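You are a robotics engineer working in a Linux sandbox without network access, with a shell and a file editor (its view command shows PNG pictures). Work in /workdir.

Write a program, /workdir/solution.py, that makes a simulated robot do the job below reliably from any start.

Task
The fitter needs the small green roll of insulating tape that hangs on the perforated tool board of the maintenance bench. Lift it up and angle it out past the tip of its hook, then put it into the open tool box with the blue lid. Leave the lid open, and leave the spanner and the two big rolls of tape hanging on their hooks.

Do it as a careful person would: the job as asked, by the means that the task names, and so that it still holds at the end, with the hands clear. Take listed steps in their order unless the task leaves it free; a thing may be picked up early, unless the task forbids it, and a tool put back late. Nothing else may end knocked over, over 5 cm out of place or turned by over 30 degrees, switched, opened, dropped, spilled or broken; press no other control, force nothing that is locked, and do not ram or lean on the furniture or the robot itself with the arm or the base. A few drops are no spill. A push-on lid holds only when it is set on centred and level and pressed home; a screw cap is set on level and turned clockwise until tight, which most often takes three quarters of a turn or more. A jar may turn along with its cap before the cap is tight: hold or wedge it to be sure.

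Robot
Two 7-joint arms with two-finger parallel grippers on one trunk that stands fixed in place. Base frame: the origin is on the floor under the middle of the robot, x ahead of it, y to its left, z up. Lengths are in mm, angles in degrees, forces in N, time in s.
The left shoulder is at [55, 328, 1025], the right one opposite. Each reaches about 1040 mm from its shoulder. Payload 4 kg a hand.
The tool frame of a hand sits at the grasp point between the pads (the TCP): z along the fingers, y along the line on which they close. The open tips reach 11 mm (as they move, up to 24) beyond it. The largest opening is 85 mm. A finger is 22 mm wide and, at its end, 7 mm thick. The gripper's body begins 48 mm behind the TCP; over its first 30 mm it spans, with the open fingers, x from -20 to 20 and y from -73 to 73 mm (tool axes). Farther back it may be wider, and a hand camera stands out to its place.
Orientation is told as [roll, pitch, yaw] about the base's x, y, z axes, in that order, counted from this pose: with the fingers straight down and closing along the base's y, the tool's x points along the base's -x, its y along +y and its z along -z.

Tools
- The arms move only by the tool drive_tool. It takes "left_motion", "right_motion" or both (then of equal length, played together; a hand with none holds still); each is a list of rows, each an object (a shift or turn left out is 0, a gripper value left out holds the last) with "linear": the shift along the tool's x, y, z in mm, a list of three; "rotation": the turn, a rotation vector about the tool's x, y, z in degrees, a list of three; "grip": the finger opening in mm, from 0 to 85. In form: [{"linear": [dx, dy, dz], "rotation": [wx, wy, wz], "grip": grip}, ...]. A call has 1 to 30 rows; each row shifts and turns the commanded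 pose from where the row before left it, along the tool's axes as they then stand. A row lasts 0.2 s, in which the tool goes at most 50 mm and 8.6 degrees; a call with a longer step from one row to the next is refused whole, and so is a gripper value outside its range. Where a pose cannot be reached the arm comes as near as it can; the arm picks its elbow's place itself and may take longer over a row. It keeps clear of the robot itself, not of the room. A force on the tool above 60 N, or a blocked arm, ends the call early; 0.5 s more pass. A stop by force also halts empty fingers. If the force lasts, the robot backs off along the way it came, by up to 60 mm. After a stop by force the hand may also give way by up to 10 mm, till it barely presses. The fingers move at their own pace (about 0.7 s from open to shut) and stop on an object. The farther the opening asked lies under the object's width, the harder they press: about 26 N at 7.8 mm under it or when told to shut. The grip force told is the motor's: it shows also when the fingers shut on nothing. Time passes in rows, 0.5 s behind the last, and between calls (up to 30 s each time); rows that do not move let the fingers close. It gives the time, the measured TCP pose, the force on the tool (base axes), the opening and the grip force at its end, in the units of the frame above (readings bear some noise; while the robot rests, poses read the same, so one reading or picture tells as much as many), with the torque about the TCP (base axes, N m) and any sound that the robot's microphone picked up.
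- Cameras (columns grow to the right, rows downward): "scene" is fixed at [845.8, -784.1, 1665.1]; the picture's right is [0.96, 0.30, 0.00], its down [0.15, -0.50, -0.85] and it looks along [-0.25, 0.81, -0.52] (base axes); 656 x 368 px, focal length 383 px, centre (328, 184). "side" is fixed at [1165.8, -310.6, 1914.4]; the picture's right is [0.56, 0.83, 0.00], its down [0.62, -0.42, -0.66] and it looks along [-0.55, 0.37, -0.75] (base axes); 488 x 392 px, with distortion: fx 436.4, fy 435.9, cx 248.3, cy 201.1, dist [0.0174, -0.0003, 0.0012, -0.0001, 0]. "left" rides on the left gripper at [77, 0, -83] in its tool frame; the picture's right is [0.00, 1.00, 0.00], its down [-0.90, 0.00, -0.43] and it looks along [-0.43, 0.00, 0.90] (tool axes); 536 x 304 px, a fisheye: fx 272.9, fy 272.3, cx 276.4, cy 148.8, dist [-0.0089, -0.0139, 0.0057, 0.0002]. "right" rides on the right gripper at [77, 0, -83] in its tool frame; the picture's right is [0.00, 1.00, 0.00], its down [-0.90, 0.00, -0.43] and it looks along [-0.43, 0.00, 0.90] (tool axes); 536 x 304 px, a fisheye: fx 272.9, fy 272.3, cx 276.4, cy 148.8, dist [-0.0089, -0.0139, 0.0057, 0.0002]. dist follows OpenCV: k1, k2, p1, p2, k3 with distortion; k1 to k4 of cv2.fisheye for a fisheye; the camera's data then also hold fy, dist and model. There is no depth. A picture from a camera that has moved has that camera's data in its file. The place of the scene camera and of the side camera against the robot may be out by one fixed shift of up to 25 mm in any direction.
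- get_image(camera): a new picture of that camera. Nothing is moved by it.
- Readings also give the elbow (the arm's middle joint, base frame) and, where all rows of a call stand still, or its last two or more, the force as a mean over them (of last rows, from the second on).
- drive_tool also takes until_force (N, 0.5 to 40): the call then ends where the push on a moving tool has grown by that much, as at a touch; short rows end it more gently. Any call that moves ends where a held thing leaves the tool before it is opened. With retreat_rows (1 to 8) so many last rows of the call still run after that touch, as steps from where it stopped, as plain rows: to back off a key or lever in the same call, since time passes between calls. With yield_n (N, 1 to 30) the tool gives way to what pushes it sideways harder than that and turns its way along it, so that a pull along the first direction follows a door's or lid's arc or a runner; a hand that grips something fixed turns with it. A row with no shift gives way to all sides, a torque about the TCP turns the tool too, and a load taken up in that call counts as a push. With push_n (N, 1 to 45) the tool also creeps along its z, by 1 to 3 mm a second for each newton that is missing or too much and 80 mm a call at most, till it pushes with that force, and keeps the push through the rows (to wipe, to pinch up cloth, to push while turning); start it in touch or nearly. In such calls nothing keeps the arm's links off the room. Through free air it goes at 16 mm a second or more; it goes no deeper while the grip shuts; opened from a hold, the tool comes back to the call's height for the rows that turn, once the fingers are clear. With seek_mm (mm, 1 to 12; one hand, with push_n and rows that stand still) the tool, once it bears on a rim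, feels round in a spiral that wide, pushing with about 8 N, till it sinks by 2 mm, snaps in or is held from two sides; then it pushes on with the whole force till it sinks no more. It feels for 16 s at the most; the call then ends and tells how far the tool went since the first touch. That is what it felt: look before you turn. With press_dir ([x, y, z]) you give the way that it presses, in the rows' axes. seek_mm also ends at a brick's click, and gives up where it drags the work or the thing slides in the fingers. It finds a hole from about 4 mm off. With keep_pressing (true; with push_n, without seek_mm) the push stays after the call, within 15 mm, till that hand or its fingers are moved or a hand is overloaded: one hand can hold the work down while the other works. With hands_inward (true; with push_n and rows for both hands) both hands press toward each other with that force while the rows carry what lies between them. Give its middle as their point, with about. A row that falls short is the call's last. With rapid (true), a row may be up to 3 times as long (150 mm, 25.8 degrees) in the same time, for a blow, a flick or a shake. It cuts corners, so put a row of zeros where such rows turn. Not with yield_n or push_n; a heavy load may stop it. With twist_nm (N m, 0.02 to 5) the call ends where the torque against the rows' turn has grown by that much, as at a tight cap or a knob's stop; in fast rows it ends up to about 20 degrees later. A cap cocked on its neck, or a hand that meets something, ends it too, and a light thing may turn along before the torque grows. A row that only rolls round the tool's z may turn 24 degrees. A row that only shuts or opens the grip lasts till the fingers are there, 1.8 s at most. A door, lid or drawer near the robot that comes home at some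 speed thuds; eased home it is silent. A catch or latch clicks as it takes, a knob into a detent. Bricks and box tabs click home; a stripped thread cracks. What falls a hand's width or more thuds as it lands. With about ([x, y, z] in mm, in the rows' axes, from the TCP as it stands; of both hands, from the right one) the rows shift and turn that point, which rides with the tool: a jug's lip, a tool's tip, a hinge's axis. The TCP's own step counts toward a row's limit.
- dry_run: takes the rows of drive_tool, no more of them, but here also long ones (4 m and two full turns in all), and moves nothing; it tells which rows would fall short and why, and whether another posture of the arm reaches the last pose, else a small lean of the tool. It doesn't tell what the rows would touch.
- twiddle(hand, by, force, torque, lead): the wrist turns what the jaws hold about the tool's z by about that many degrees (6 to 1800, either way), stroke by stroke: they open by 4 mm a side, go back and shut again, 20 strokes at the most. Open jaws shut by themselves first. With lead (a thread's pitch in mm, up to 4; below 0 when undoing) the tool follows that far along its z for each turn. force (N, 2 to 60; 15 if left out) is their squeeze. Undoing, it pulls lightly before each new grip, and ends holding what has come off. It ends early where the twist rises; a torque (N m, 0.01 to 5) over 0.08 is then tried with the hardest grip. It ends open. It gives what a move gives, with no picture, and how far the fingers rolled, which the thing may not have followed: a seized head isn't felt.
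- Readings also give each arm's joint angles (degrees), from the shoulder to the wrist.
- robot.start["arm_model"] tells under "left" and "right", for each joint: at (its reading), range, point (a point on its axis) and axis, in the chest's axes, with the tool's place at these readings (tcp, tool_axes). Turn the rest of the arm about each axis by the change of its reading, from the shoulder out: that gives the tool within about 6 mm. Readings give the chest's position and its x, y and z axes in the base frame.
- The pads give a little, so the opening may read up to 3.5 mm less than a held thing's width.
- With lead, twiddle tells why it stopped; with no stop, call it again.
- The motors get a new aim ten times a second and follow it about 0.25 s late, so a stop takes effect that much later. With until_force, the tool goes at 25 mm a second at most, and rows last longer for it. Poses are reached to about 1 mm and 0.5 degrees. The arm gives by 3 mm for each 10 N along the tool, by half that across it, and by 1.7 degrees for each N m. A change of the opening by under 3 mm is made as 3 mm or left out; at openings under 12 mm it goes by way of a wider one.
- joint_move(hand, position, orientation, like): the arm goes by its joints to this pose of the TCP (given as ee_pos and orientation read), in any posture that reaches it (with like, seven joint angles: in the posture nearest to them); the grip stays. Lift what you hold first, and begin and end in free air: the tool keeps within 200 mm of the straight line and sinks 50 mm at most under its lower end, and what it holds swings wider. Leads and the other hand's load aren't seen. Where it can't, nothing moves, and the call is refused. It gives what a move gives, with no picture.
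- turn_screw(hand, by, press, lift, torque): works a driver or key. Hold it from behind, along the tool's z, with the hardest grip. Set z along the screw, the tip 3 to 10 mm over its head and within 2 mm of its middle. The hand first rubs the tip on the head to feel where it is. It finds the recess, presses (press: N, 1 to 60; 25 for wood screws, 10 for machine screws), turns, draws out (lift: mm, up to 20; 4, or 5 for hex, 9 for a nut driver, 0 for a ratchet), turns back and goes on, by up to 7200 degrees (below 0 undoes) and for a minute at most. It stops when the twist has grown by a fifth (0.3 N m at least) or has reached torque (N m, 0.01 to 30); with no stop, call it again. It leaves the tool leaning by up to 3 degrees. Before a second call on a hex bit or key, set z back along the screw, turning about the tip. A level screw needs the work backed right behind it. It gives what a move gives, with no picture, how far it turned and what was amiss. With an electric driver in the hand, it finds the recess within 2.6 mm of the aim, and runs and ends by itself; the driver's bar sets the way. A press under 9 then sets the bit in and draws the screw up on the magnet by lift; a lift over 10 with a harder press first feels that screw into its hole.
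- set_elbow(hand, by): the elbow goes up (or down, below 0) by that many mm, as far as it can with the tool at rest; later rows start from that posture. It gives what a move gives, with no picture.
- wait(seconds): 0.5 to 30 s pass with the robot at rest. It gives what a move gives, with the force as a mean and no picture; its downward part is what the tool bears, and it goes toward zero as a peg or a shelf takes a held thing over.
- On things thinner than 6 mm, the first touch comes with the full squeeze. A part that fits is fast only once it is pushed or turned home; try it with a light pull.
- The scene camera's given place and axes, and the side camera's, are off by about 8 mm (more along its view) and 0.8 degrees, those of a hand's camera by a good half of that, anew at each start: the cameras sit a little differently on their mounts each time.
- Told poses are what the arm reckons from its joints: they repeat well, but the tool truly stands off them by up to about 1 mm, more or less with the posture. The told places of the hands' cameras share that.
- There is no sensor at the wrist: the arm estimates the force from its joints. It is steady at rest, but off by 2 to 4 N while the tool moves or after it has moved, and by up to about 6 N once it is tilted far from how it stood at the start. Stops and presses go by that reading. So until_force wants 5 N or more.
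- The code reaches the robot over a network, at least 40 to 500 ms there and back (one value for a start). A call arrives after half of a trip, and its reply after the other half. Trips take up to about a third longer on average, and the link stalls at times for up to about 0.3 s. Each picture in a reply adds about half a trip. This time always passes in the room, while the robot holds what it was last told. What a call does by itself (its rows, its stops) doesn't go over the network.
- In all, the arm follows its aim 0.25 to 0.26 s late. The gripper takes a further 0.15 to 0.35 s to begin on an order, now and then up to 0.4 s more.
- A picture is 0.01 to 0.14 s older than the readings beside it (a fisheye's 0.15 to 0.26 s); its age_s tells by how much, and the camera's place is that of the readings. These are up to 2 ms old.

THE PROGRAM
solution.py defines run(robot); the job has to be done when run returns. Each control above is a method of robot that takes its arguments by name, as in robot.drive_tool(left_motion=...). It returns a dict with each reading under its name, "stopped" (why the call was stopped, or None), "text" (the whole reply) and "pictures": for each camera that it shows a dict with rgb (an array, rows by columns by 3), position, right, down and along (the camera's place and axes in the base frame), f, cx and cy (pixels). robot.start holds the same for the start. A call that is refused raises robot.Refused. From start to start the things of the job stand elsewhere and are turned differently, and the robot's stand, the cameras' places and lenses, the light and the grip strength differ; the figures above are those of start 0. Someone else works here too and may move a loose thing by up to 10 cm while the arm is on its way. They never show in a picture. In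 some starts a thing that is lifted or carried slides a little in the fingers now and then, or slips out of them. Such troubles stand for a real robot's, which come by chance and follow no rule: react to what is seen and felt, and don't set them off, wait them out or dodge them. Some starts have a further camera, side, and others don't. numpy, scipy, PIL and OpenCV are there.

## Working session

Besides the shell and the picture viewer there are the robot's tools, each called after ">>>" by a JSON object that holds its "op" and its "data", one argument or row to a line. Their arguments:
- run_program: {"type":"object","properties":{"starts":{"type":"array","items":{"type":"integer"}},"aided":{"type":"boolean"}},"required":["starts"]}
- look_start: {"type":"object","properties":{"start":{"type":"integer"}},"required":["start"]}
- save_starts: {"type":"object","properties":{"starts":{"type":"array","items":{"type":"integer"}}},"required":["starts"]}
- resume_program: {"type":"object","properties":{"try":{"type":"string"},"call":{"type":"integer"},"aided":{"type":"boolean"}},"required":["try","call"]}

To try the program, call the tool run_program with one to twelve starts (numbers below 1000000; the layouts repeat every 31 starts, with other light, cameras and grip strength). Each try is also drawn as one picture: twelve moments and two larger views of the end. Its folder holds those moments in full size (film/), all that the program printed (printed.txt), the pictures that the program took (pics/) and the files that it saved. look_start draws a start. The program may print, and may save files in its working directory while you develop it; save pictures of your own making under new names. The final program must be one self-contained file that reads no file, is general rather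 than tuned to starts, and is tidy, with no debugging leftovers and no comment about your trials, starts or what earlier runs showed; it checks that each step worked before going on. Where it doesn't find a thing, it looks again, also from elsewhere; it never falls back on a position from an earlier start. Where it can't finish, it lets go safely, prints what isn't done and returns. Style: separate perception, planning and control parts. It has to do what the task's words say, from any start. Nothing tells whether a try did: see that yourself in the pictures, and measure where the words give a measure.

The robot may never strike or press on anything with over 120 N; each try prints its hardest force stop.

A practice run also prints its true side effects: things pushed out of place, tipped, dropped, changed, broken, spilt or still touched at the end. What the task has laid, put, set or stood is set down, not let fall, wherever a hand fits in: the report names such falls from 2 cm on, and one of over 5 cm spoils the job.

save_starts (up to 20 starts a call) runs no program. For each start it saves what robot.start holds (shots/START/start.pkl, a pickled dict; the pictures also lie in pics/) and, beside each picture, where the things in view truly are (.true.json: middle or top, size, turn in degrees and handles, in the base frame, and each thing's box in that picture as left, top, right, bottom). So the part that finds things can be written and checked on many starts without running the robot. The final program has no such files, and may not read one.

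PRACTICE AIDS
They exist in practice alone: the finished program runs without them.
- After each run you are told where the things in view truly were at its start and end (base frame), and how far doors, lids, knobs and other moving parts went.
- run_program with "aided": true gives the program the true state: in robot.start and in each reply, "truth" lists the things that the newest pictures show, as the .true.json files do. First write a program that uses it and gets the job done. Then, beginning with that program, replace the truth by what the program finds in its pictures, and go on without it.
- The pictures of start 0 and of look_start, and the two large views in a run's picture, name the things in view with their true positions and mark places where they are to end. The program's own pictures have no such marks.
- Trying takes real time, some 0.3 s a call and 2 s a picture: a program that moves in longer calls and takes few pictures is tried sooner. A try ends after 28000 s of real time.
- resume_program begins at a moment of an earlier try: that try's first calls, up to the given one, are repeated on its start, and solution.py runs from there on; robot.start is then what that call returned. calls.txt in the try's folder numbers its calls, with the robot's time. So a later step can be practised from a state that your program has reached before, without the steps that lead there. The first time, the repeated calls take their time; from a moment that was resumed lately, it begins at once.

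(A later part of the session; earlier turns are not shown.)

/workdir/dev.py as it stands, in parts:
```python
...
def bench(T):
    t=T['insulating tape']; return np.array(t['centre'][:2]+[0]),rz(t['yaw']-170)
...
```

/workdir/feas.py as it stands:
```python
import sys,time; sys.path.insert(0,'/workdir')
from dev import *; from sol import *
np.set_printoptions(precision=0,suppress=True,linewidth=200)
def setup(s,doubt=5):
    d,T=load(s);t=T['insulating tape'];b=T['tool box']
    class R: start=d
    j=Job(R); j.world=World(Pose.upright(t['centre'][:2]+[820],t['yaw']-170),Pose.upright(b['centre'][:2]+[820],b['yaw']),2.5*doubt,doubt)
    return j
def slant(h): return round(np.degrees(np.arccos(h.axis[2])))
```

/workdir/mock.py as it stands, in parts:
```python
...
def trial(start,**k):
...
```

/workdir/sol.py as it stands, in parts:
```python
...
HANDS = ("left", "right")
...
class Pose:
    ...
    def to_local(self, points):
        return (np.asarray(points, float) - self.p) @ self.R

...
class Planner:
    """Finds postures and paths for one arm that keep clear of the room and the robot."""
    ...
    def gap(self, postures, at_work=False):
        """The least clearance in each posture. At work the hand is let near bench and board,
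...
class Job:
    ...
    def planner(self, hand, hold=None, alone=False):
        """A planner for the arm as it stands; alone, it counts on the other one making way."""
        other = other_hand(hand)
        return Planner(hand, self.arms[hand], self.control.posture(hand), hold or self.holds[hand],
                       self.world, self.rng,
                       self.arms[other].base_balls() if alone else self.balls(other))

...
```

```bash
cd /workdir; export OMP_NUM_THREADS=1; cat > t5.py <<'EOF'
import mock, sol, time
from sol import *
pt=Planner.path_to
def path_to(s,g):
    t=time.time(); r=pt(s,g); print('path',s.hand,s.posture,g,'gaps',s.gap(np.array([s.posture,g])),'OK' if r else None,'%.1fs'%(time.time()-t)); return r
Planner.path_to=path_to
import sys
mock.trial(int(sys.argv[1]),verbose=True,**eval('dict(%s)'%''.join(sys.argv[2:])))
EOF
python3 t5.py 24 2>&1 | head -70; python3 -c "
from feas import *
for s in range(31):
    j=setup(s); w=j.world; print(s,w.bench.p[:2],round(w.bench.yaw),'box',w.box.p[:2],round(w.box.yaw),'in bench',w.bench.to_local(w.box.p)[:2],'g0',np.array([j.planner(h).gap(j.arms[h].rest)[0] for h in HANDS]))"
```

```text
path right [-110.  -22.  -76.   90.  -22.   95. -148.] [-127.  -31. -116.   74.  -98.   69. -127.] gaps [41. 51.] OK 0.1s
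    r joint [ 429. -313. 1146.] [-112.  -21.  -80.   86.  -28.   91. -146.] gap 41
    r joint [ 590. -103. 1223.] [-121.  -24.  -99.   76.  -62.   78. -136.] gap 46
    r joint [ 597.  -85. 1229.] [-122.  -25. -101.   76.  -65.   77. -135.] gap 57
    r joint [ 630.   36. 1276.] [-125.  -29. -111.   74.  -87.   71. -130.] gap 59
    r joint [ 637.   86. 1283.] [-127.  -31. -116.   74.  -98.   69. -127.] gap 65
path right [-127.  -31. -116.   74.  -98.   69. -127.] [ -81.  -16.  -77.   74.  -30.   74. -121.] gaps [51. 58.] OK 0.1s
    r joint [ 648.   -3. 1315.] [-127.  -27. -109.   73.  -88.   70. -126.] gap 66
    r joint [ 625. -163. 1366.] [-126.  -18.  -96.   69.  -70.   75. -125.] gap 70
    r joint [ 556. -133. 1390.] [-115.  -13.  -92.   66.  -63.   81. -125.] gap 72
    r joint [ 496. -120. 1313.] [ -86.  -12.  -80.   70.  -36.   79. -123.] gap 76
    r joint [ 503. -124. 1288.] [ -81.  -16.  -77.   74.  -30.   74. -121.] gap 58
path right [ -81.  -16.  -77.   74.  -30.   74. -121.] [ -81.  -10.  -70.   71.  -23.   61. -122.] gaps [58. 91.] OK 0.0s
    r joint [ 570. -244. 1364.] [ -81.  -10.  -70.   71.  -23.   61. -122.] gap 58
path left [ -52.    5.   -2.   86.    0.   89. -130.] [53. 37. 25. 72. 72. 73. -7.] gaps [97. 46.] None 1.6s
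path left [ -52.    5.   -2.   86.    0.   89. -130.] [71. 47. 65. 73. 44. 55.  5.] gaps [97. 46.] None 1.5s
path left [ -52.    5.   -2.   86.    0.   89. -130.] [-109.  -57.  -97.   70.   19.   48.   21.] gaps [97. 46.] None 1.5s
path left [ -52.    5.   -2.   86.    0.   89. -130.] [-118.  -43. -131.   70.   56.   60.   -0.] gaps [97. 46.] None 1.6s
Setback: there is no clear way for the arm.
path right [ -81.  -10.  -70.   71.  -23.   61. -122.] [-134.  -33. -132.   61.  -86.   58.  -81.] gaps [91. 70.] OK 0.1s
    r joint [ 640. -144. 1467.] [-112.  -14.  -97.   62.  -53.   54. -106.] gap 70
    r joint [ 668. -137. 1497.] [-123.  -15. -106.   59.  -63.   51. -100.] gap 70
    r joint [ 680. -143. 1488.] [-125.  -17. -105.   59.  -64.   51. -101.] gap 72
    r joint [ 708. -142. 1439.] [-127.  -22. -104.   60.  -65.   52. -104.] gap 70
    r joint [ 674.  129. 1289.] [-134.  -33. -132.   61.  -86.   58.  -81.] gap 72
path right [-134.  -33. -132.   61.  -86.   58.  -81.] [-142.  -28. -120.   67.  -79.   52.  -87.] gaps [ 70. 121.] OK 0.0s
    r joint [ 677.  124. 1290.] [-134.  -33. -132.   61.  -86.   58.  -81.] gap 72
    r joint [ 709.   61. 1297.] [-136.  -32. -129.   63.  -84.   57.  -83.] gap 71
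    r joint [ 764. -132. 1322.] [-142.  -28. -120.   67.  -79.   52.  -87.] gap 84
path left [ -52.    5.   -2.   86.    0.   89. -130.] [ 56.  32.  27.  81.  75.  67. -11.] gaps [96. 53.] None 1.6s
path left [ -52.    5.   -2.   86.    0.   89. -130.] [74. 52. 77. 73. 31. 51. 13.] gaps [96. 46.] None 1.7s
path left [ -52.    5.   -2.   86.    0.   89. -130.] [-106.  -50. -102.   79.   32.   41.   13.] gaps [96. 53.] None 1.5s
path left [ -52.    5.   -2.   86.    0.   89. -130.] [-122.  -40. -142.   71.   64.   65.   -4.] gaps [96. 46.] None 1.6s
Setback: there is no clear way for the arm.
path right [-142.  -28. -120.   67.  -79.   52.  -87.] [-136.  -29. -135.   79. -105.   58.   24.] gaps [121.  56.] OK 0.0s
    r joint [ 690.   52. 1287.] [-137.  -29. -132.   76.  -98.   57.   -1.] gap 68
    r joint [ 678.   72. 1281.] [-137.  -29. -134.   77. -101.   58.   12.] gap 62
    r joint [ 668.   89. 1274.] [-136.  -29. -135.   79. -105.   58.   24.] gap 58
path right [-136.  -29. -135.   79. -105.   58.   24.] [-144.  -25. -121.   88. -100.   51.   22.] gaps [ 56. 118.] OK 0.0s
    r joint [ 674.   77. 1279.] [-136.  -29. -135.   80. -105.   58.   24.] gap 58
    r joint [ 699.   19. 1286.] [-138.  -28. -131.   81. -104.   56.   25.] gap 60
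    r joint [ 712.  -16. 1282.] [-139.  -27. -129.   82. -104.   55.   25.] gap 69
    r joint [ 747. -192. 1257.] [-144.  -25. -121.   88. -100.   51.   22.] gap 69
path left [ -52.    5.   -2.   86.    0.   89. -130.] [53. 37. 24. 72. 73. 73. -7.] gaps [97. 45.] None 1.6s
path left [ -52.    5.   -2.   86.    0.   89. -130.] [73. 50. 72. 73. 36. 53. 10.] gaps [97. 45.] None 1.5s
path left [ -52.    5.   -2.   86.    0.   89. -130.] [-111.  -50. -111.   70.   37.   53.   10.] gaps [97. 45.] None 1.5s
path left [ -52.    5.   -2.   86.    0.   89. -130.] [-123.  -34. -147.   79.   72.   62.   -9.] gaps [97. 53.] None 1.6s
Setback: there is no clear way for the arm.
path right [-144.  -25. -121.   88. -100.   51.   22.] [-128.  -23. -127.   84.  -98.   54.   25.] gaps [118.  63.] OK 0.0s
    r joint [ 637.   60. 1301.] [-128.  -23. -127.   84.  -98.   54.   25.] gap 63
path right [-128.  -23. -127.   84.  -98.   54.   25.] [-141.  -29. -119.   88. -101.   52.   22.] gaps [ 63. 122.] OK 0.0s
    r joint [ 702.  -38. 1287.] [-144.  -22. -138.   88. -105.   52.   13.] gap 63
    r joint [ 718.  -68. 1269.] [-143.  -24. -134.   88. -104.   52.   15.] gap 73
    r joint [ 751. -167. 1221.] [-141.  -29. -119.   88. -101.   52.   22.] gap 76
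path left [ -52.    5.   -2.   86.    0.   89. -130.] [54. 37. 26. 72. 72. 73. -7.] gaps [97. 46.] None 1.5s
path left [ -52.    5.   -2.   86.    0.   89. -130.] [70. 45. 61. 73. 47. 57.  3.] gaps [97. 46.] None 1.7s
path left [ -52.    5.   -2.   86.    0.   89. -130.] [-112.  -49. -113.   70.   40.   53.    8.] gaps [97. 46.] None 1.5s
path left [ -52.    5.   -2.   86.    0.   89. -130.] [71. 57. 92. 64.  0. 57. 44.] gaps [97. 36.] None 1.7s
Setback: there is no clear way for the arm.
path right [-141.  -29. -119.   88. -101.   52.   22.] [-131.  -28. -124.   76. -100.   64.   51.] gaps [122.  85.] OK 0.0s
    r joint [ 653.   68. 1311.] [-131.  -28. -124.   76. -100.   64.   51.] gap 75
path right [-131.  -28. -124.   76. -100.   64.   51.] [-144.  -28. -113.   75. -108.   60.   58.] gaps [ 85. 133.] OK 0.0s
    r joint [ 760. -167. 1375.] [-144.  -28. -113.   75. -108.   60.   58.] gap 85
path left [ -52.    5.   -2.   86.    0.   89. -130.] [69. 37. 53. 81. 61. 55. -5.] gaps [97. 53.] None 1.8s
path left [ -52.    5.   -2.   86.    0.   89. -130.] [-112.  -49. -112.   70.   38.   53.    9.] gaps [97. 46.] None 1.6s
path left [ -52.    5.   -2.   86.    0.   89. -130.] [79. 58. 94. 82.  8. 38. 30.] gaps [97. 41.] None 1.6s
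path left [ -52.    5.   -2.   86.    0.   89. -130.] [47. 30. 15. 70. 69. 73.  8.] gaps [97. 85.] None 1.6s
Setback: there is no clear way for the arm.
path right [-144.  -28. -113.   75. -108.   60.   58.] [-141.  -32. -125.   65.  -98.   73.   12.] gaps [133. 104.] OK 0.0s
    r joint [ 677.   43. 1318.] [-141.  -32. -125.   65.  -98.   73.   12.] gap 106
0 [932. 270.] 0 box [ 587. -128.] -80 in bench [-345. -398.] g0 [ 7. 41.]
1 [832. 270.] 0 box [ 592. -233.] -178 in bench [-240. -503.] g0 [-15.   6.]
2 [782. 220.] 0 box [ 699. -204.] -57 in bench [ -83. -424.] g0 [25. 41.]
3 [832. 320.] 0 box [ 633. -164.] 118 in bench [-199. -484.] g0 [ 1. 41.]
4 [832. 320.] 0 box [725. -26.] 65 in bench [-107. -346.] g0 [ 1. 41.]
5 [782. 270.] 0 box [ 676. -158.] 115 in bench [-106. -428.] g0 [-26.  41.]
6 [782. 220.] 0 box [ 651. -290.] -41 in bench [-131. -510.] g0 [ 29. 123.]
7 [782. 220.] 0 box [ 626. -337.] 162 in bench [-156. -557.] g0 [29. 21.]
8 [832. 170.] 0 box [ 792. -207.] -90 in bench [ -40. -377.] g0 [-8. 41.]
9 [433. 814.] 45 box [851. 524.] -132 in bench [  91. -501.] g0 [58. 46.]
10 [782. 270.] 0 box [ 701. -313.] 2 in bench [ -81. -583.] g0 [-26.  41.]
11 [832. 270.] 0 box [ 707. -141.] 177 in bench [-125. -411.] g0 [-15.  41.]
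12 [832. 270.] 0 box [ 572. -259.] 25 in bench [-260. -529.] g0 [-16.  76.]
13 [832. 270.] 0 box [ 659. -234.] 36 in bench [-173. -504.] g0 [-15.  41.]
14 [782. 220.] 0 box [ 748. -191.] -64 in bench [ -34. -411.] g0 [ 29. 123.]
15 [832. 270.] 0 box [ 758. -228.] 171 in bench [ -74. -498.] g0 [-17.  41.]
16 [782. 220.] 0 box [ 625. -218.] 154 in bench [-157. -438.] g0 [21.  6.]
17 [682. 420.] 0 box [322. -13.] 77 in bench [-360. -433.] g0 [27. 41.]
18 [832. 320.] 0 box [ 762. -175.] -76 in bench [ -70. -495.] g0 [ 1. 41.]
19 [832. 320.] 0 box [ 807. -145.] -101 in bench [ -25. -465.] g0 [14. 41.]
20 [782. 320.] 0 box [ 732. -259.] 3 in bench [ -50. -579.] g0 [76. 41.]
21 [782. 270.] 0 box [ 678. -130.] 86 in bench [-104. -400.] g0 [-26.  41.]
22 [832. 170.] 0 box [ 841. -267.] -92 in bench [   9. -437.] g0 [-8. 41.]
23 [832. 320.] 0 box [ 638. -213.] -141 in bench [-194. -533.] g0 [ 2. 41.]
24 [782. 320.] 0 box [ 710. -155.] -1 in bench [ -72. -475.] g0 [94. 41.]
25 [832. 170.] 0 box [ 605. -259.] 174 in bench [-227. -429.] g0 [-8. -1.]
26 [832. 270.] 0 box [ 877. -240.] -165 in bench [  45. -510.] g0 [-17.  41.]
27 [782. 220.] 0 box [ 714. -170.] -178 in bench [ -68. -390.] g0 [28. 41.]
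28 [732. 370.] 0 box [ 630. -143.] -42 in bench [-102. -513.] g0 [-18.  41.]
29 [832. 170.] 0 box [ 701. -144.] 121 in bench [-131. -314.] g0 [-8. 41.]
30 [782. 220.] 0 box [ 823. -311.] -164 in bench [  41. -531.] g0 [27. 41.]
```

```bash
cd /workdir; ls; wc -l src/*.py debug.py mock.py t5.py; cat build.sh; cat src/a_base.py
```

```text
build.sh
calib.py
calib2.py
calib3.py
calibD.pkl
debug.py
dev.py
exp1.py
exp2.py
expcommon.py
feas.py
kin.py
m0.txt
m1.txt
mock.py
mont.py
old
pics
runs
shots
showlog.py
sol.py
solution.py
src
start0
t1.py
t2.py
t3.py
t4.py
t5.py
tsurvey.py
view
  137 src/a_base.py
  433 src/b_see.py
  491 src/c_plan.py
   62 src/d_control.py
  440 src/e_job.py
   55 debug.py
   80 mock.py
    8 t5.py
 1706 total
#!/bin/bash
cd /workdir; cat src/[a-e]_*.py > sol.py; cat sol.py "$@" > solution.py
"""Take the green roll of tape off its hook and lay it into the open tool box.

Parts: known shapes, perception, planning, control, and the job that joins them.
Lengths are in mm, angles in degrees, places in the robot's base frame.
"""
import itertools
from dataclasses import dataclass, replace

import cv2
import numpy as np
from scipy import ndimage, optimize
from scipy.spatial.transform import Rotation

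# ------------------------------------------------------------------ geometry

HANDS = ("left", "right")
UP = np.array([0.0, 0.0, 1.0])
FINGERS_DOWN = np.diag([-1.0, 1.0, -1.0])


class Trouble(Exception):
    """A step did not work out."""


class Refusal(Trouble):
    """The robot would not take an order; nothing has moved."""


def unit(v):
    v = np.asarray(v, float)
    return v / np.linalg.norm(v, axis=-1, keepdims=True)


def turn(axis, degrees):
    return Rotation.from_rotvec(np.radians(degrees) * unit(axis)).as_matrix()


def wrapped(degrees):
    return (degrees + 180.0) % 360.0 - 180.0


def grid(*values):
    return np.array(list(itertools.product(*values)), float)


@dataclass
class Pose:
    """A place and three axes (the columns of R)."""
    p: np.ndarray
    R: np.ndarray

    @staticmethod
    def upright(p, yaw):
        return Pose(np.asarray(p, float), turn(UP, yaw))

    @property
    def yaw(self):
        return np.degrees(np.arctan2(self.R[1, 0], self.R[0, 0]))

    def __matmul__(self, other):
        return Pose(self.to_base(other.p), self.R @ other.R)

    def inverse(self):
        return Pose(-self.p @ self.R, self.R.T)

    def to_base(self, points):
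        return np.asarray(points, float) @ self.R.T + self.p

    def to_local(self, points):
        return (np.asarray(points, float) - self.p) @ self.R

    def shifted(self, by):
        return Pose(self.p + by, self.R)

    def turn_to(self, other):
        """The rotation vector, in own axes and degrees, that leads to the other pose."""
        return Rotation.from_matrix(self.R.T @ other.R).as_rotvec(degrees=True)

    def line_to(self, other, step, angle):
        """Evenly spaced poses up to the other one, no farther apart than step and angle."""
        shift, spin = other.p - self.p, self.turn_to(other)
        count = int(max(np.linalg.norm(shift) / step, np.linalg.norm(spin) / angle)) + 1
        return [Pose(self.p + s * shift,
                     self.R @ Rotation.from_rotvec(s * spin, degrees=True).as_matrix())
                for s in np.arange(1, count + 1) / count]


# -------------------------------------------------------------- known shapes

ROLL_RADIUS, CORE_RADIUS, ROLL_HALF_WIDTH = 31.0, 20.3, 9.5

# The bench frame lies on the bench top under the hanging roll: x along the board, y into it.
BENCH_HEIGHT, HOOK_OVER_BENCH = 820.0, 400.0
BENCH_TOP = ((-490, -675, -820), (1400, 85, 0))
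BENCH_FITTINGS = (
    ((-458, 36, 0), (1400, 85, 1100)),       # board and posts
    ((-440, 15, 40), (1400, 40, 190)),       # cable duct and air pipe
    ((-430, -180, 690), (1400, 90, 1100)),   # shelf with cartons
    ((-18, -20, 570), (18, 40, 610)),        # the spanner's hook
    ((330, -45, 330), (1400, 40, 620)),      # the big rolls and further hooks
    ((560, -685, 0), (1400, 0, 250)),        # the fitter's tools
)
AIR_PIPE = ((-400, 56, 160), (1100, 56, 160))
# The way off the hook, for the roll's middle: out from the board, up, and the tilt of its axis.
UNHOOKING = ((0, 13, 0), (10, 14, 7), (20, 16, 17), (30, 21, 20), (42, 30, 20), (62, 42, 20))

# The box frame lies under the middle of the box: x along it, y toward the hinge.
BOX_HALF_LENGTH, BOX_HALF_WIDTH, BOX_HEIGHT, BOX_WALL, BOX_FLOOR = 200.0, 100.0, 123.0, 6.0, 5.0
# The lid frame lies on the hinge: y toward the lid's free edge, z into its hollow.
LID = Pose(np.array([0.0, 106.0, 124.0]), turn([1, 0, 0], 75.0))
# The lid's shell tapers: half its length, its lower and its free edge, at some depths.
LID_SECTIONS = ((200, 4, 208, 0), (199, 5, 207, -40), (190, 14, 198, -54))
LID_PARTS = (
    ((-202, 0, -58), (202, 210, 2)),         # shell
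    ((-130, 200, -30), (130, 218, 20)),      # latches
    ((-90, 85, -86), (90, 130, -50)),        # handle
)

KEEP_OUT = (
    ((-110, -420, 0), (130, 420, 745)),              # the robot's beam
    ((-90, -35, 745), (-10, 35, 1500)),              # its mast
    ((-90, -85, 1460), (85, 85, 1620)),              # its head
    ((-2000, -2000, 1780), (2000, 2000, 3000)),      # overhead
    ((-2000, -2000, 0), (-180, 2000, 3000)),         # behind
    ((-2000, -2000, 0), (2000, -950, 3000)),         # far to the right
    ((-2000, 950, 0), (2000, 2000, 3000)),           # far to the left
)
# Balls (x, y, z, radius) around a hand, in the tool frame.
HAND_BALLS = np.array(
    [(0, 0, z, 44) for z in (-270, -235, -200, -165, -130, -98)]
    + [(54, -24, -162, 30), (54, 24, -162, 30), (80, 0, -90, 28), (-55, 0, -110, 26)]
    + [(0, side * y, z, r) for side in (-1, 1) for y, z, r in ((50, -66, 26), (48, -38, 20))],
    float)
FINGER_BALLS = np.array([(0, side * 45, z, 12) for side in (-1, 1) for z in (-12, 6)], float)
FINGERTIP_REACH, PAD_HALF_WIDTH = 19.0, 11.0   # from the TCP, with the roll between the pads
OPEN_TIP_REACH, PAD_LENGTH, PAD_THICKNESS = 11.0, 37.5, 3.0
PAD_BEVEL = np.array([2.0, 0.0, 1.5])          # how far the pads' outline lies inside these
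```

```bash
cd /workdir; cat src/c_plan.py
```

```text
# ------------------------------------------------------------------ planning

LEAST_BOX_GAP = 5.0       # between the hand and the box
CARRYING_THRIFT = 0.15    # merit that a degree of travel costs with the roll in the hand


@dataclass
class World:
    """What is known of the room, and how far sideways it may be off."""
    bench: Pose = None
    box: Pose = None
    bench_doubt: float = 0.0
    box_doubt: float = 0.0

    @property
    def hook(self):
        """The place of the hanging roll's middle, with the bench's axes."""
        return self.bench.shifted(HOOK_OVER_BENCH * UP)

    def inside_bench(self, points):
        """How far points lie inside the open edges of the bench top, seen from above."""
        (x0, y0, _), (x1, y1, _) = BENCH_TOP
        x, y, _ = self.bench.to_local(points).T
        return np.where(y < y1, np.min([x - x0, x1 - x, y - y0], 0), -np.inf)

    def over_box(self, point, margin):
        local = np.abs(self.box.to_local(point)[:2])
        return bool((local < [BOX_HALF_LENGTH - margin, BOX_HALF_WIDTH - margin]).all())

    def blocks(self):
        """Obstacles as (frame, low corner, high corner, doubt): bench top, board, the rest."""
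        found = [(self.bench, *part, self.bench_doubt) for part in (BENCH_TOP, *BENCH_FITTINGS)]
        found += [(Pose(np.zeros(3), np.eye(3)), *part, 0.0) for part in KEEP_OUT]
        x, y, z, wall = BOX_HALF_LENGTH, BOX_HALF_WIDTH, BOX_HEIGHT, BOX_WALL
        walls = (((-x, -y, 0), (wall - x, y, z)), ((x - wall, -y, 0), (x, y, z)),
                 ((-x, -y - 8, 0), (x, wall - y, z)), ((-x, y - wall, 0), (x, y + 8, z)))
        found += [(self.box, *part, self.box_doubt) for part in walls]
        return found + [(self.box @ LID, *part, self.box_doubt) for part in LID_PARTS]


class Arm:
    """Kinematics of one arm, for many postures (rows of joint angles) at once."""
    TURN_WEIGHT = 250.0   # mm that count as much as a radian
    ELBOW_BALLS, WRIST_BALLS, LINK_BALLS = slice(11, 13), slice(13, 15), 15

    def __init__(self, start, hand):
        model = start["arm_model"][hand]
        chest = Pose(np.array(start["chest position"]), np.array(start["chest axes"]).T)
        self.rest = np.array(model["at"])
        self.low, self.high = np.array(model["range"]).T
        self.points = chest.to_base(model["point"])
        self.axes = unit(np.array(model["axis"]) @ chest.R.T)
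        tool_axes = Rotation.from_matrix(np.array(model["tool_axes"]).T).as_matrix()
        self.tool = chest @ Pose(np.array(model["tcp"]), tool_axes)
        self.crosses = np.array([np.cross(np.eye(3), axis) for axis in self.axes])

    def chain(self, postures):
        """The joints' points and axes, and the tool's place and axes."""
        angles = np.radians(np.atleast_2d(postures) - self.rest)[:, :, None, None]
        turns = (np.eye(3) + np.sin(angles) * self.crosses
                 + (1 - np.cos(angles)) * (self.crosses @ self.crosses))
        spin, shift, points, axes = np.eye(3), 0.0, [], []
        for j, (point, axis) in enumerate(zip(self.points, self.axes)):
            moved = spin @ point + shift
            spin = spin @ turns[:, j]
            shift = moved - spin @ point
            points.append(np.broadcast_to(moved, shift.shape))
            axes.append(spin @ axis)
        return (np.stack(points, 1), np.stack(axes, 1),
                spin @ self.tool.p + shift, spin @ self.tool.R)

    def pose(self, posture):
        _, _, p, R = self.chain(posture)
        return Pose(p[0], R[0])

    def within_reach(self, pose):
        wrist = pose.to_base([0, 0, -310])
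        return np.linalg.norm(wrist - self.points[1], axis=-1) < 732

    def solve(self, p, R, postures, rounds):
        """Lead the postures to the tool poses by least joint motion; tell which got there."""
        postures = np.array(postures, float)
        for _ in range(rounds):
            points, axes, at_p, at_R = self.chain(postures)
            spin = Rotation.from_matrix(R @ at_R.transpose(0, 2, 1)).as_rotvec()
            error = np.c_[p - at_p, self.TURN_WEIGHT * spin]
            effect = np.concatenate(
                [np.cross(axes, at_p[:, None] - points), self.TURN_WEIGHT * axes], 2)
            damping = (25 + 0.02 * (error ** 2).sum(1))[:, None, None] * np.eye(6)
            pull = np.linalg.solve(effect.transpose(0, 2, 1) @ effect + damping, error[..., None])
            step = np.degrees(effect @ pull)[..., 0]
            step *= 25 / np.maximum(25, np.abs(step).max(1, keepdims=True))
            postures = np.clip(postures + step, self.low + 3, self.high - 3)
        return postures, np.linalg.norm(error, axis=1) < 1.5

    def balls(self, postures, hold=None):
        """Middles and radii of balls that cover the arm: links, hand, fingers, held roll."""
        points, axes, p, R = self.chain(postures)
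        shoulder, elbow, wrist = points[:, 1:2], points[:, 3:4], points[:, 5:6]
        upper = shoulder + np.linspace(0.25, 0.88, 6)[:, None] * (elbow - shoulder)
        fore = elbow + np.linspace(0.17, 0.85, 5)[:, None] * (wrist - elbow)
        sides = np.array([[-24.0], [24.0]])
        housings = [elbow + sides * axes[:, 3:4], wrist + sides * axes[:, 5:6]]
        local = hand_balls(hold)
        hand = p[:, None] + local[:, :3] @ R.transpose(0, 2, 1)
        radii = np.r_[[52] * 6, 54, 50, 46, 46, 46, 54, 54, 44, 44, local[:, 3]]
        return np.concatenate([upper, fore, *housings, hand], 1), radii

    def droop(self, middles):
        """Degrees by which the elbow is swung down from its highest place, from the balls."""
        elbow, wrist = (middles[:, part].mean(1) - self.points[1]
                        for part in (self.ELBOW_BALLS, self.WRIST_BALLS))
        plane, upright = unit(np.cross(wrist, elbow)), unit(np.cross(wrist, UP))
        return np.degrees(np.arccos(np.clip((plane * upright).sum(1), -1, 1)))

    def base_balls(self):
        middles = self.points[1] - np.arange(0, 300, 60)[:, None] * UP
        return middles, np.full(len(middles), 55.0)


@dataclass
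class Hold:
    """How the roll lies in the tool frame: its middle, and its axis away from the hand."""
    centre: np.ndarray
    axis: np.ndarray

    @staticmethod
    def slanted(slant, overreach):
        """A grip across the roll, with the fingers slanted from its axis by so many degrees,
        and their foremost corner so far beyond the roll's middle plane."""
        sin, cos = np.sin(np.radians(slant)), np.cos(np.radians(slant))
        axis, across = np.array([-sin, 0, cos]), np.array([cos, 0, sin])
        corner = np.array([-PAD_HALF_WIDTH, 0, FINGERTIP_REACH])
        aside = np.interp(slant, (0, 35, 65), (PAD_HALF_WIDTH, 1, -6))
        return Hold(corner - overreach * axis + aside * across, axis)

    def tool_pose(self, centre, axis, lean):
        """The tool pose for a roll at centre, with the wrist on the side that lean points to."""
        own_lean = unit(np.cross(self.axis, [0, 1, 0]))
        own = np.c_[self.axis, own_lean, np.cross(self.axis, own_lean)]
        lean = unit(lean - axis * (lean @ axis))
        R = np.c_[axis, lean, np.cross(axis, lean)] @ own.T
        return Pose(centre - R @ self.centre, R)

    def lowest(self, tool):
        """The height of the lowest point of the roll and the fingertips."""
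        upright = abs(tool.R[2] @ self.axis)
        roll = (tool.to_base(self.centre)[2] - ROLL_HALF_WIDTH * upright
                - ROLL_RADIUS * np.sqrt(max(0.0, 1 - upright ** 2)))
        return min(roll, lowest_fingertip(tool))


def lowest_fingertip(tool):
    tips = grid((-PAD_HALF_WIDTH, PAD_HALF_WIDTH), (-38, 38), [FINGERTIP_REACH])
    return tool.to_base(tips)[:, 2].min()


def hand_balls(hold):
    roll = np.empty((0, 4)) if hold is None else [[*hold.centre, ROLL_RADIUS + 1]]
    return np.r_[HAND_BALLS, FINGER_BALLS, roll]


def unhooking_poses(hook, hold, lean):
    """Two poses to look from, the grip, the way off the hook, and a step back."""
    along, inward, _ = hook.R.T
    grip = hold.tool_pose(hook.p, inward, lean)
    back = -unit(grip.R[:, 2] + 0.2 * inward)
    poses = [grip.shifted(distance * back) for distance in (140, 70, 0)]
    for out, up, tilt in UNHOOKING:
        tilting = turn(along, -tilt)
        poses.append(hold.tool_pose(hook.p - out * inward + up * UP,
                                    tilting @ inward, tilting @ lean))
    return poses + [poses[-1].shifted(60 * back)]


def lifting_poses(roll, hold, lean):
    """Two poses to look from, the grip, and the way up, for a roll that lies loose."""
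    grip = hold.tool_pose(roll.centre, roll.axis, lean)
    back = -unit(grip.R[:, 2] - 0.5 * UP)
    return [grip.shifted(distance * back) for distance in (150, 70, 0, 70, 150)]


@dataclass
class Route:
    """Tool poses to pass on straight lines, and the arm's posture at each."""
    hand: str
    poses: list
    hold: Hold = None
    lean: np.ndarray = None
    merit: float = 0.0
    gap: float = 0.0
    postures: np.ndarray = None


class Planner:
    """Finds postures and paths for one arm that keep clear of the room and the robot."""
    LEVERS = np.array([1.0, 1.0, 0.7, 0.7, 0.35, 0.35, 0.12])   # how far each joint swings the arm

    def __init__(self, hand, arm, posture, hold, world, rng, other_balls):
        self.hand, self.arm, self.posture, self.hold = hand, arm, posture, hold
        self.world, self.rng, self.other_balls = world, rng, other_balls
        frames, low, high, doubt = zip(*world.blocks())
        low, high = np.array(low, float).ravel(), np.array(high, float).ravel()
        self.block_axes = np.concatenate([frame.R for frame in frames], 1)
        self.block_middles = np.concatenate([f.p @ f.R for f in frames]) + (low + high) / 2
        self.block_halves = ((high - low) / 2
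                             + np.repeat(doubt, 3) * np.linalg.norm(self.block_axes[:2], axis=0))

    # -- clearance

    def room_gaps(self, middles, radii):
        """The gap between each ball and each block."""
        beyond = np.abs(middles @ self.block_axes - self.block_middles) - self.block_halves
        x, y, z = beyond[..., 0::3], beyond[..., 1::3], beyond[..., 2::3]
        outside = np.sqrt(np.maximum(x, 0) ** 2 + np.maximum(y, 0) ** 2 + np.maximum(z, 0) ** 2)
        return outside + np.minimum(np.maximum(np.maximum(x, y), z), 0) - radii[:, None]

    @staticmethod
    def ball_gap(middles, radii, other_middles, other_radii):
        squares = ((middles ** 2).sum(-1)[..., None] + (other_middles ** 2).sum(-1)[..., None, :]
                   - 2 * middles @ np.swapaxes(other_middles, -1, -2))
        return (np.sqrt(np.maximum(squares, 0)) - radii[:, None] - other_radii).min((1, 2))

    def gap(self, postures, at_work=False):
        """The least clearance in each posture. At work the hand is let near bench and board,
        and the links get more room, since the arm then picks its elbow's place itself.
        A drooping elbow counts as little clearance, because the arm does not keep to it."""
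        links, tips = Arm.LINK_BALLS, Arm.LINK_BALLS + len(HAND_BALLS)
        middles, radii = self.arm.balls(postures, self.hold)
        room = self.room_gaps(middles, radii)
        if at_work:
            room[:, tips:, :2] = np.inf
            room[:, links:, 0] = 3 * (room[:, links:, 0] - BOX_FLOOR)
            room[:, links:, 1] += self.world.bench_doubt
            room[:, :links] -= 8
        hand = middles[:, links:], radii[links:]
        return np.min([room.min((1, 2)), 2.5 * (90 - self.arm.droop(middles)),
                       self.ball_gap(middles, radii, *self.other_balls) - 15,
                       self.ball_gap(*hand, *self.arm.base_balls()) - 15,
                       self.ball_gap(*hand, middles[:, :4], radii[:4]) - 15], 0)

    def ease(self, postures):
        """Degrees that the joints have in reserve, the elbow's against a stretched arm."""
        reserve = np.minimum(postures - self.arm.low, self.arm.high - postures)
        reserve[:, 3] = np.minimum(reserve[:, 3], (postures[:, 3] - 12) * 0.6)
        return reserve.min(1)

    @classmethod
    def distance(cls, postures, other):
        return np.linalg.norm((postures - other) * cls.LEVERS, axis=-1)

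    # -- routes of straight lines

    def rank(self, routes, seeds, thrift=0.05, enough_gap=35.0):
        """Give the routes (all of one length) postures; return the workable ones, best first."""
        if not routes:
            return []
        places = np.array([[pose.p for pose in route.poses] for route in routes])
        axes = np.array([[pose.R for pose in route.poses] for route in routes])
        which = np.repeat(np.arange(len(routes)), seeds)
        first = self.rng.uniform(0.8 * self.arm.low, 0.8 * self.arm.high, (len(which), 7))
        first[:, 3] = self.rng.uniform(40, 110, len(which))
        first[::seeds] = self.posture
        first, keep = self.arm.solve(places[which, 0], axes[which, 0], first, 40)
        trail, gap, ease = first[:, None], self.gap(first, True), self.ease(first)
        swing = np.zeros(len(first))
        for k in range(1, places.shape[1] + 1):
            keep = keep & (gap > 0) & (ease > 4) & (swing < 40)
            which, trail, gap, ease, swing = (a[keep] for a in (which, trail, gap, ease, swing))
            if k == places.shape[1] or not len(which):
                break
            after, keep = self.arm.solve(places[which, k], axes[which, k], trail[:, -1], 7)
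            gap, ease = np.minimum(gap, self.gap(after, True)), np.minimum(ease, self.ease(after))
            swing = np.maximum(swing, np.abs(after - trail[:, -1]).max(1))
            trail = np.concatenate([trail, after[:, None]], 1)
        merit = (np.array([route.merit for route in routes])[which]
                 + np.minimum(gap, enough_gap) + np.minimum(ease, 22) - 0.5 * np.maximum(swing, 15)
                 - thrift * self.distance(trail[:, 0], self.posture))
        return [replace(routes[which[i]], postures=trail[i], merit=merit[i], gap=gap[i])
                for i in np.argsort(-merit)]

    def hook_routes(self):
        """Ways to take the roll from its hook."""
        hook, routes = self.world.hook, []
        for slant in range(35, 66, 5):
            hold = Hold.slanted(slant, overreach=9.0)
            for rise, side in grid(range(-30, 31, 10), (-1, 1)):
                lean = hook.R @ [side * np.cos(np.radians(rise)), 0, np.sin(np.radians(rise))]
                poses = unhooking_poses(hook, hold, lean)
                if all(map(self.arm.within_reach, poses)):
                    merit = -0.4 * (slant - 35) - 0.25 * abs(rise)
                    routes.append(Route(self.hand, poses, hold, lean, merit))
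        return self.rank(routes, seeds=30)

    def lifting_routes(self, roll):
        """Ways to take up a roll that lies or stands loose."""
        across = unit(np.cross(roll.axis, [0.6, 0.8, 0] if abs(roll.axis[2]) > 0.7 else UP))
        routes = []
        for slant in (0, 18, 35, 45, 55):
            hold = Hold.slanted(slant, overreach=7.0)
            for sign, heading in grid((1, -1), range(0, 360, 15)):
                lean = turn(roll.axis, heading) @ across
                poses = lifting_poses(Roll(roll.centre, sign * roll.axis), hold, lean)
                if (poses[2].R[2, 2] < -0.5 and all(map(self.arm.within_reach, poses))
                        and lowest_fingertip(poses[2]) > self.world.bench.p[2] + 1):
                    merit = -0.2 * slant - 30 * abs(poses[2].R[2, 1])
                    routes.append(Route(self.hand, poses, hold, lean, merit))
        return self.rank(routes, seeds=10)

    def laying_routes(self, spots, thrift=CARRYING_THRIFT):
        """Ways to lower the held roll onto one of the spots, so that it settles but little."""
        hold, balls = self.hold, hand_balls(self.hold)
        heights = np.array([170, 128, 85, 42, 0])
        routes = []
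        for yaw, pitch, bank in grid(range(0, 360, 15), (-12, 0, 12, 22, 30, 38), range(-20, 21, 10)):
            lean, aside, _ = turn(UP, yaw).T
            tilting = turn(aside, -pitch) @ turn(lean, bank)
            pose = hold.tool_pose(np.zeros(3), -tilting @ UP, tilting @ lean)
            pose = pose.shifted(-hold.lowest(pose) * UP)
            settling = pose.to_base(hold.centre)[2] - ROLL_HALF_WIDTH
            near = spots[self.arm.within_reach(pose.shifted(spots + heights[0] * UP))
                         & self.arm.within_reach(pose.shifted(spots))]
            if settling > 18 or not len(near):
                continue
            middles = pose.to_base(balls[:, :3]) + heights[:, None, None] * UP + near[:, None, None]
            gaps = self.room_gaps(middles, balls[:, 3])[..., 1:].min((1, 2, 3))
            routes += [Route(self.hand, [pose.shifted(spot + height * UP) for height in heights],
                             hold, merit=-0.7 * settling, gap=gap)
                       for spot, gap in zip(near, gaps) if gap > 0]
        routes.sort(key=lambda r: -(r.merit + min(r.gap, 35) + self.rng.uniform(0, 15)))
        return self.rank(routes[:200], 8, thrift) or self.rank(routes[200:900], 8, thrift)

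    def box_routes(self, thrift=CARRYING_THRIFT):
        spots = grid(range(-140, 141, 35), range(-48, 49, 12), [BOX_FLOOR])
        routes = self.laying_routes(self.world.box.to_base(spots), thrift)
        return [route for route in routes if route.gap > LEAST_BOX_GAP]

    def bench_routes(self, taker):
        """Ways to lay the roll on a free part of the bench, if possible within easy reach of
        the arm that is to take it."""
        spots = self.world.bench.to_base(grid(range(-390, 121, 45), range(-570, -99, 45), [0]))
        x, y, _ = self.world.box.to_local(spots).T
        spots = spots[(np.abs(x) > BOX_HALF_LENGTH + 90) | (y < -BOX_HALF_WIDTH - 90)
                      | (y > BOX_HALF_WIDTH + 210)]
        reach = np.linalg.norm(spots[:, :2] - taker.points[1, :2], axis=1)
        for farthest in (660, 760, 860, np.inf):
            routes = self.laying_routes(spots[(reach > 300) & (reach < farthest)])
            if routes and (routes[0].gap > 20 or farthest == np.inf):
                return routes
        return []

    def viewpoints(self, eye, mount, points, toward, cone, distances, tried):
        """Poses that show the points to the hand camera (a View; its place in the tool frame),
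        from within a cone about toward, and away from the places already tried."""
        target, routes = points.mean(0), []
        for _ in range(500):
            spread = np.tan(np.radians(cone)) * np.sqrt(self.rng.uniform())
            outward = unit(toward + spread * unit(np.cross(toward, self.rng.normal(size=3))))
            distance = self.rng.uniform(*distances)
            right = unit(np.cross(outward, self.rng.normal(size=3)))
            axes = np.c_[right, np.cross(-outward, right), -outward] @ turn([1, 0, 0], -9)
            camera = Pose(target + distance * outward, axes)
            column, row = (eye.project_local(camera.to_local(points)) / eye.size).T
            shown = np.mean((np.abs(column - 0.5) < 0.44) & (row > 0.04) & (row < 0.62))
            pose = camera @ mount.inverse()
            if (shown > 0.6 and self.arm.within_reach(pose)
                    and all(np.linalg.norm(camera.p - place) > 130 for place in tried)):
                merit = 80 * (shown - 1) - 0.04 * distance + 25 * outward @ toward
                routes.append(Route(self.hand, [pose], merit=merit))
        return self.rank(routes, seeds=3, thrift=0.25, enough_gap=50)

    def parking(self, busy_middles, busy_radii):
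        """Routes, best first, to postures that are out of the way of the other arm's work."""
        around = np.array([self.posture, self.arm.rest])[self.rng.integers(2, size=2000)]
        spreads = self.rng.uniform(5, 40, (len(around), 1))
        tries = np.clip(around + spreads * self.rng.normal(size=around.shape),
                        self.arm.low + 15, self.arm.high - 15)
        middles, radii = self.arm.balls(tries)
        apart = self.ball_gap(middles, radii, busy_middles, busy_radii)
        merit = (np.minimum(apart, 130) + 2 * np.minimum(self.gap(tries), 60)
                 - 0.4 * self.distance(tries, self.posture))
        merit[middles[..., 2].min(1) < BENCH_HEIGHT + 120] = -np.inf
        return [Route(self.hand, [self.arm.pose(tries[k])], postures=tries[k, None])
                for k in np.argsort(-merit)[:30]]

    # -- paths in joint space

    def between(self, a, b):
        return np.linspace(a, b, int(self.distance(a, b) / 1.3) + 2)

    def path_to(self, goal):
        """Postures that lead to the goal on straight lines in joint space, or None.
        Clearance is weighed against length; the roll is carried over the bench top."""
        ends = np.array([self.posture, goal])
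        end_gaps = self.gap(ends) - 2
        end_inside = self.world.inside_bench(self.arm.chain(ends)[2]).min() - 10
        best, least = None, np.inf
        for wanted, growth, toll in ((70, 2.0, 0), (45, 1.2, 20), (28, 0.7, 70), (12, 0.4, 200)):
            def free(postures):
                near_ends = end_gaps + growth * self.distance(postures[:, None], ends)
                good = self.gap(postures) >= np.minimum(wanted, near_ends.min(1))
                if self.hold is not None:
                    inside = self.world.inside_bench(self.arm.chain(postures)[2])
                    good &= inside >= min(2 * wanted, end_inside)
                return good

            path = self.search(ends, free) if toll + self.distance(*ends) < least else None
            if path is not None:
                path = np.array(self.shorten(path, free))
                cost = toll + self.distance(path[1:], path[:-1]).sum()
                if cost < least:
                    best, least = path, cost
        return None if best is None else self.legs(best)

    def search(self, ends, free, rounds=350):
        """Grow a tree of free moves from either end until they meet."""
        def grow(tree, target, longest):
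            nodes, parents = tree
            nearest = int(np.argmin(self.distance(np.array(nodes), target)))
            line = self.between(nodes[nearest], target)
            good = free(line[:longest])
            count = len(good) if good.all() else int(np.argmin(good))
            if count > 1:
                nodes.append(line[count - 1])
                parents.append(nearest)
            return count == len(line), count > 1

        def branch(tree):
            nodes, parents = tree
            chain = [len(nodes) - 1]
            while chain[-1] > 0:
                chain.append(parents[chain[-1]])
            return [nodes[k] for k in chain]

        if free(self.between(*ends)).all():
            return list(ends)
        trees = [([end], [0]) for end in ends]
        for k in range(rounds):
            one, other = trees[k % 2], trees[1 - k % 2]
            target = (ends[0] + self.rng.uniform() * (ends[1] - ends[0])
                      + self.rng.normal(size=7) * (15 + 45 * k / rounds))
            target = np.clip(target, self.arm.low + 6, self.arm.high - 6)
            if grow(one, target, 20)[1] and grow(other, one[0][-1], None)[0]:
                return branch(trees[0])[::-1] + branch(trees[1])[1:]
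        return None

    def shorten(self, path, free):
        for _ in range(60):
            if len(path) < 3:
                break
            i, j = np.sort(self.rng.choice(len(path) - 1, 2, replace=False))
            a, b = (path[k] + self.rng.uniform() * (path[k + 1] - path[k]) for k in (i, j))
            if free(self.between(a, b)).all():
                path = path[:i + 1] + [a, b] + path[j + 1:]
        kept = [0]
        while kept[-1] < len(path) - 1:
            kept.append(next((k for k in range(len(path) - 1, kept[-1] + 1, -1)
                              if free(self.between(path[kept[-1]], path[k])).all()), kept[-1] + 1))
        return [path[k] for k in kept]

    def legs(self, path):
        """Cut the path's lines until the tool goes nearly straight on each."""
        stops = []
        for a, b in zip(path, path[1:]):
            places = self.arm.chain(np.linspace(a, b, 15))[2]
            bow = np.linalg.norm(places - np.linspace(places[0], places[-1], 15), axis=1).max()
            sag = min(places[0, 2], places[-1, 2]) - places[:, 2].min()
            straight = bow < 55 and sag < 25 and np.abs(a - b).max() < 90
            stops += [b] if straight else self.legs([a, (a + b) / 2, b])
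        return stops


def onward_merit(taking, layings):
    """What it is worth that one of the layings can follow this way of taking the roll."""
    if not layings:
        return 0.0
    carried = Planner.distance(np.array([route.postures[0] for route in layings]), taking.postures[-1])
    return 60 + np.max([route.merit for route in layings] - CARRYING_THRIFT * carried)


def varied(routes, count=4):
    """The first few routes that begin in clearly different postures."""
    kept = []
    for route in routes:
        if len(kept) < count and all(
                other.hand != route.hand or Planner.distance(other.postures[0], route.postures[0]) > 30
                for other in kept):
            kept.append(route)
    return kept
```

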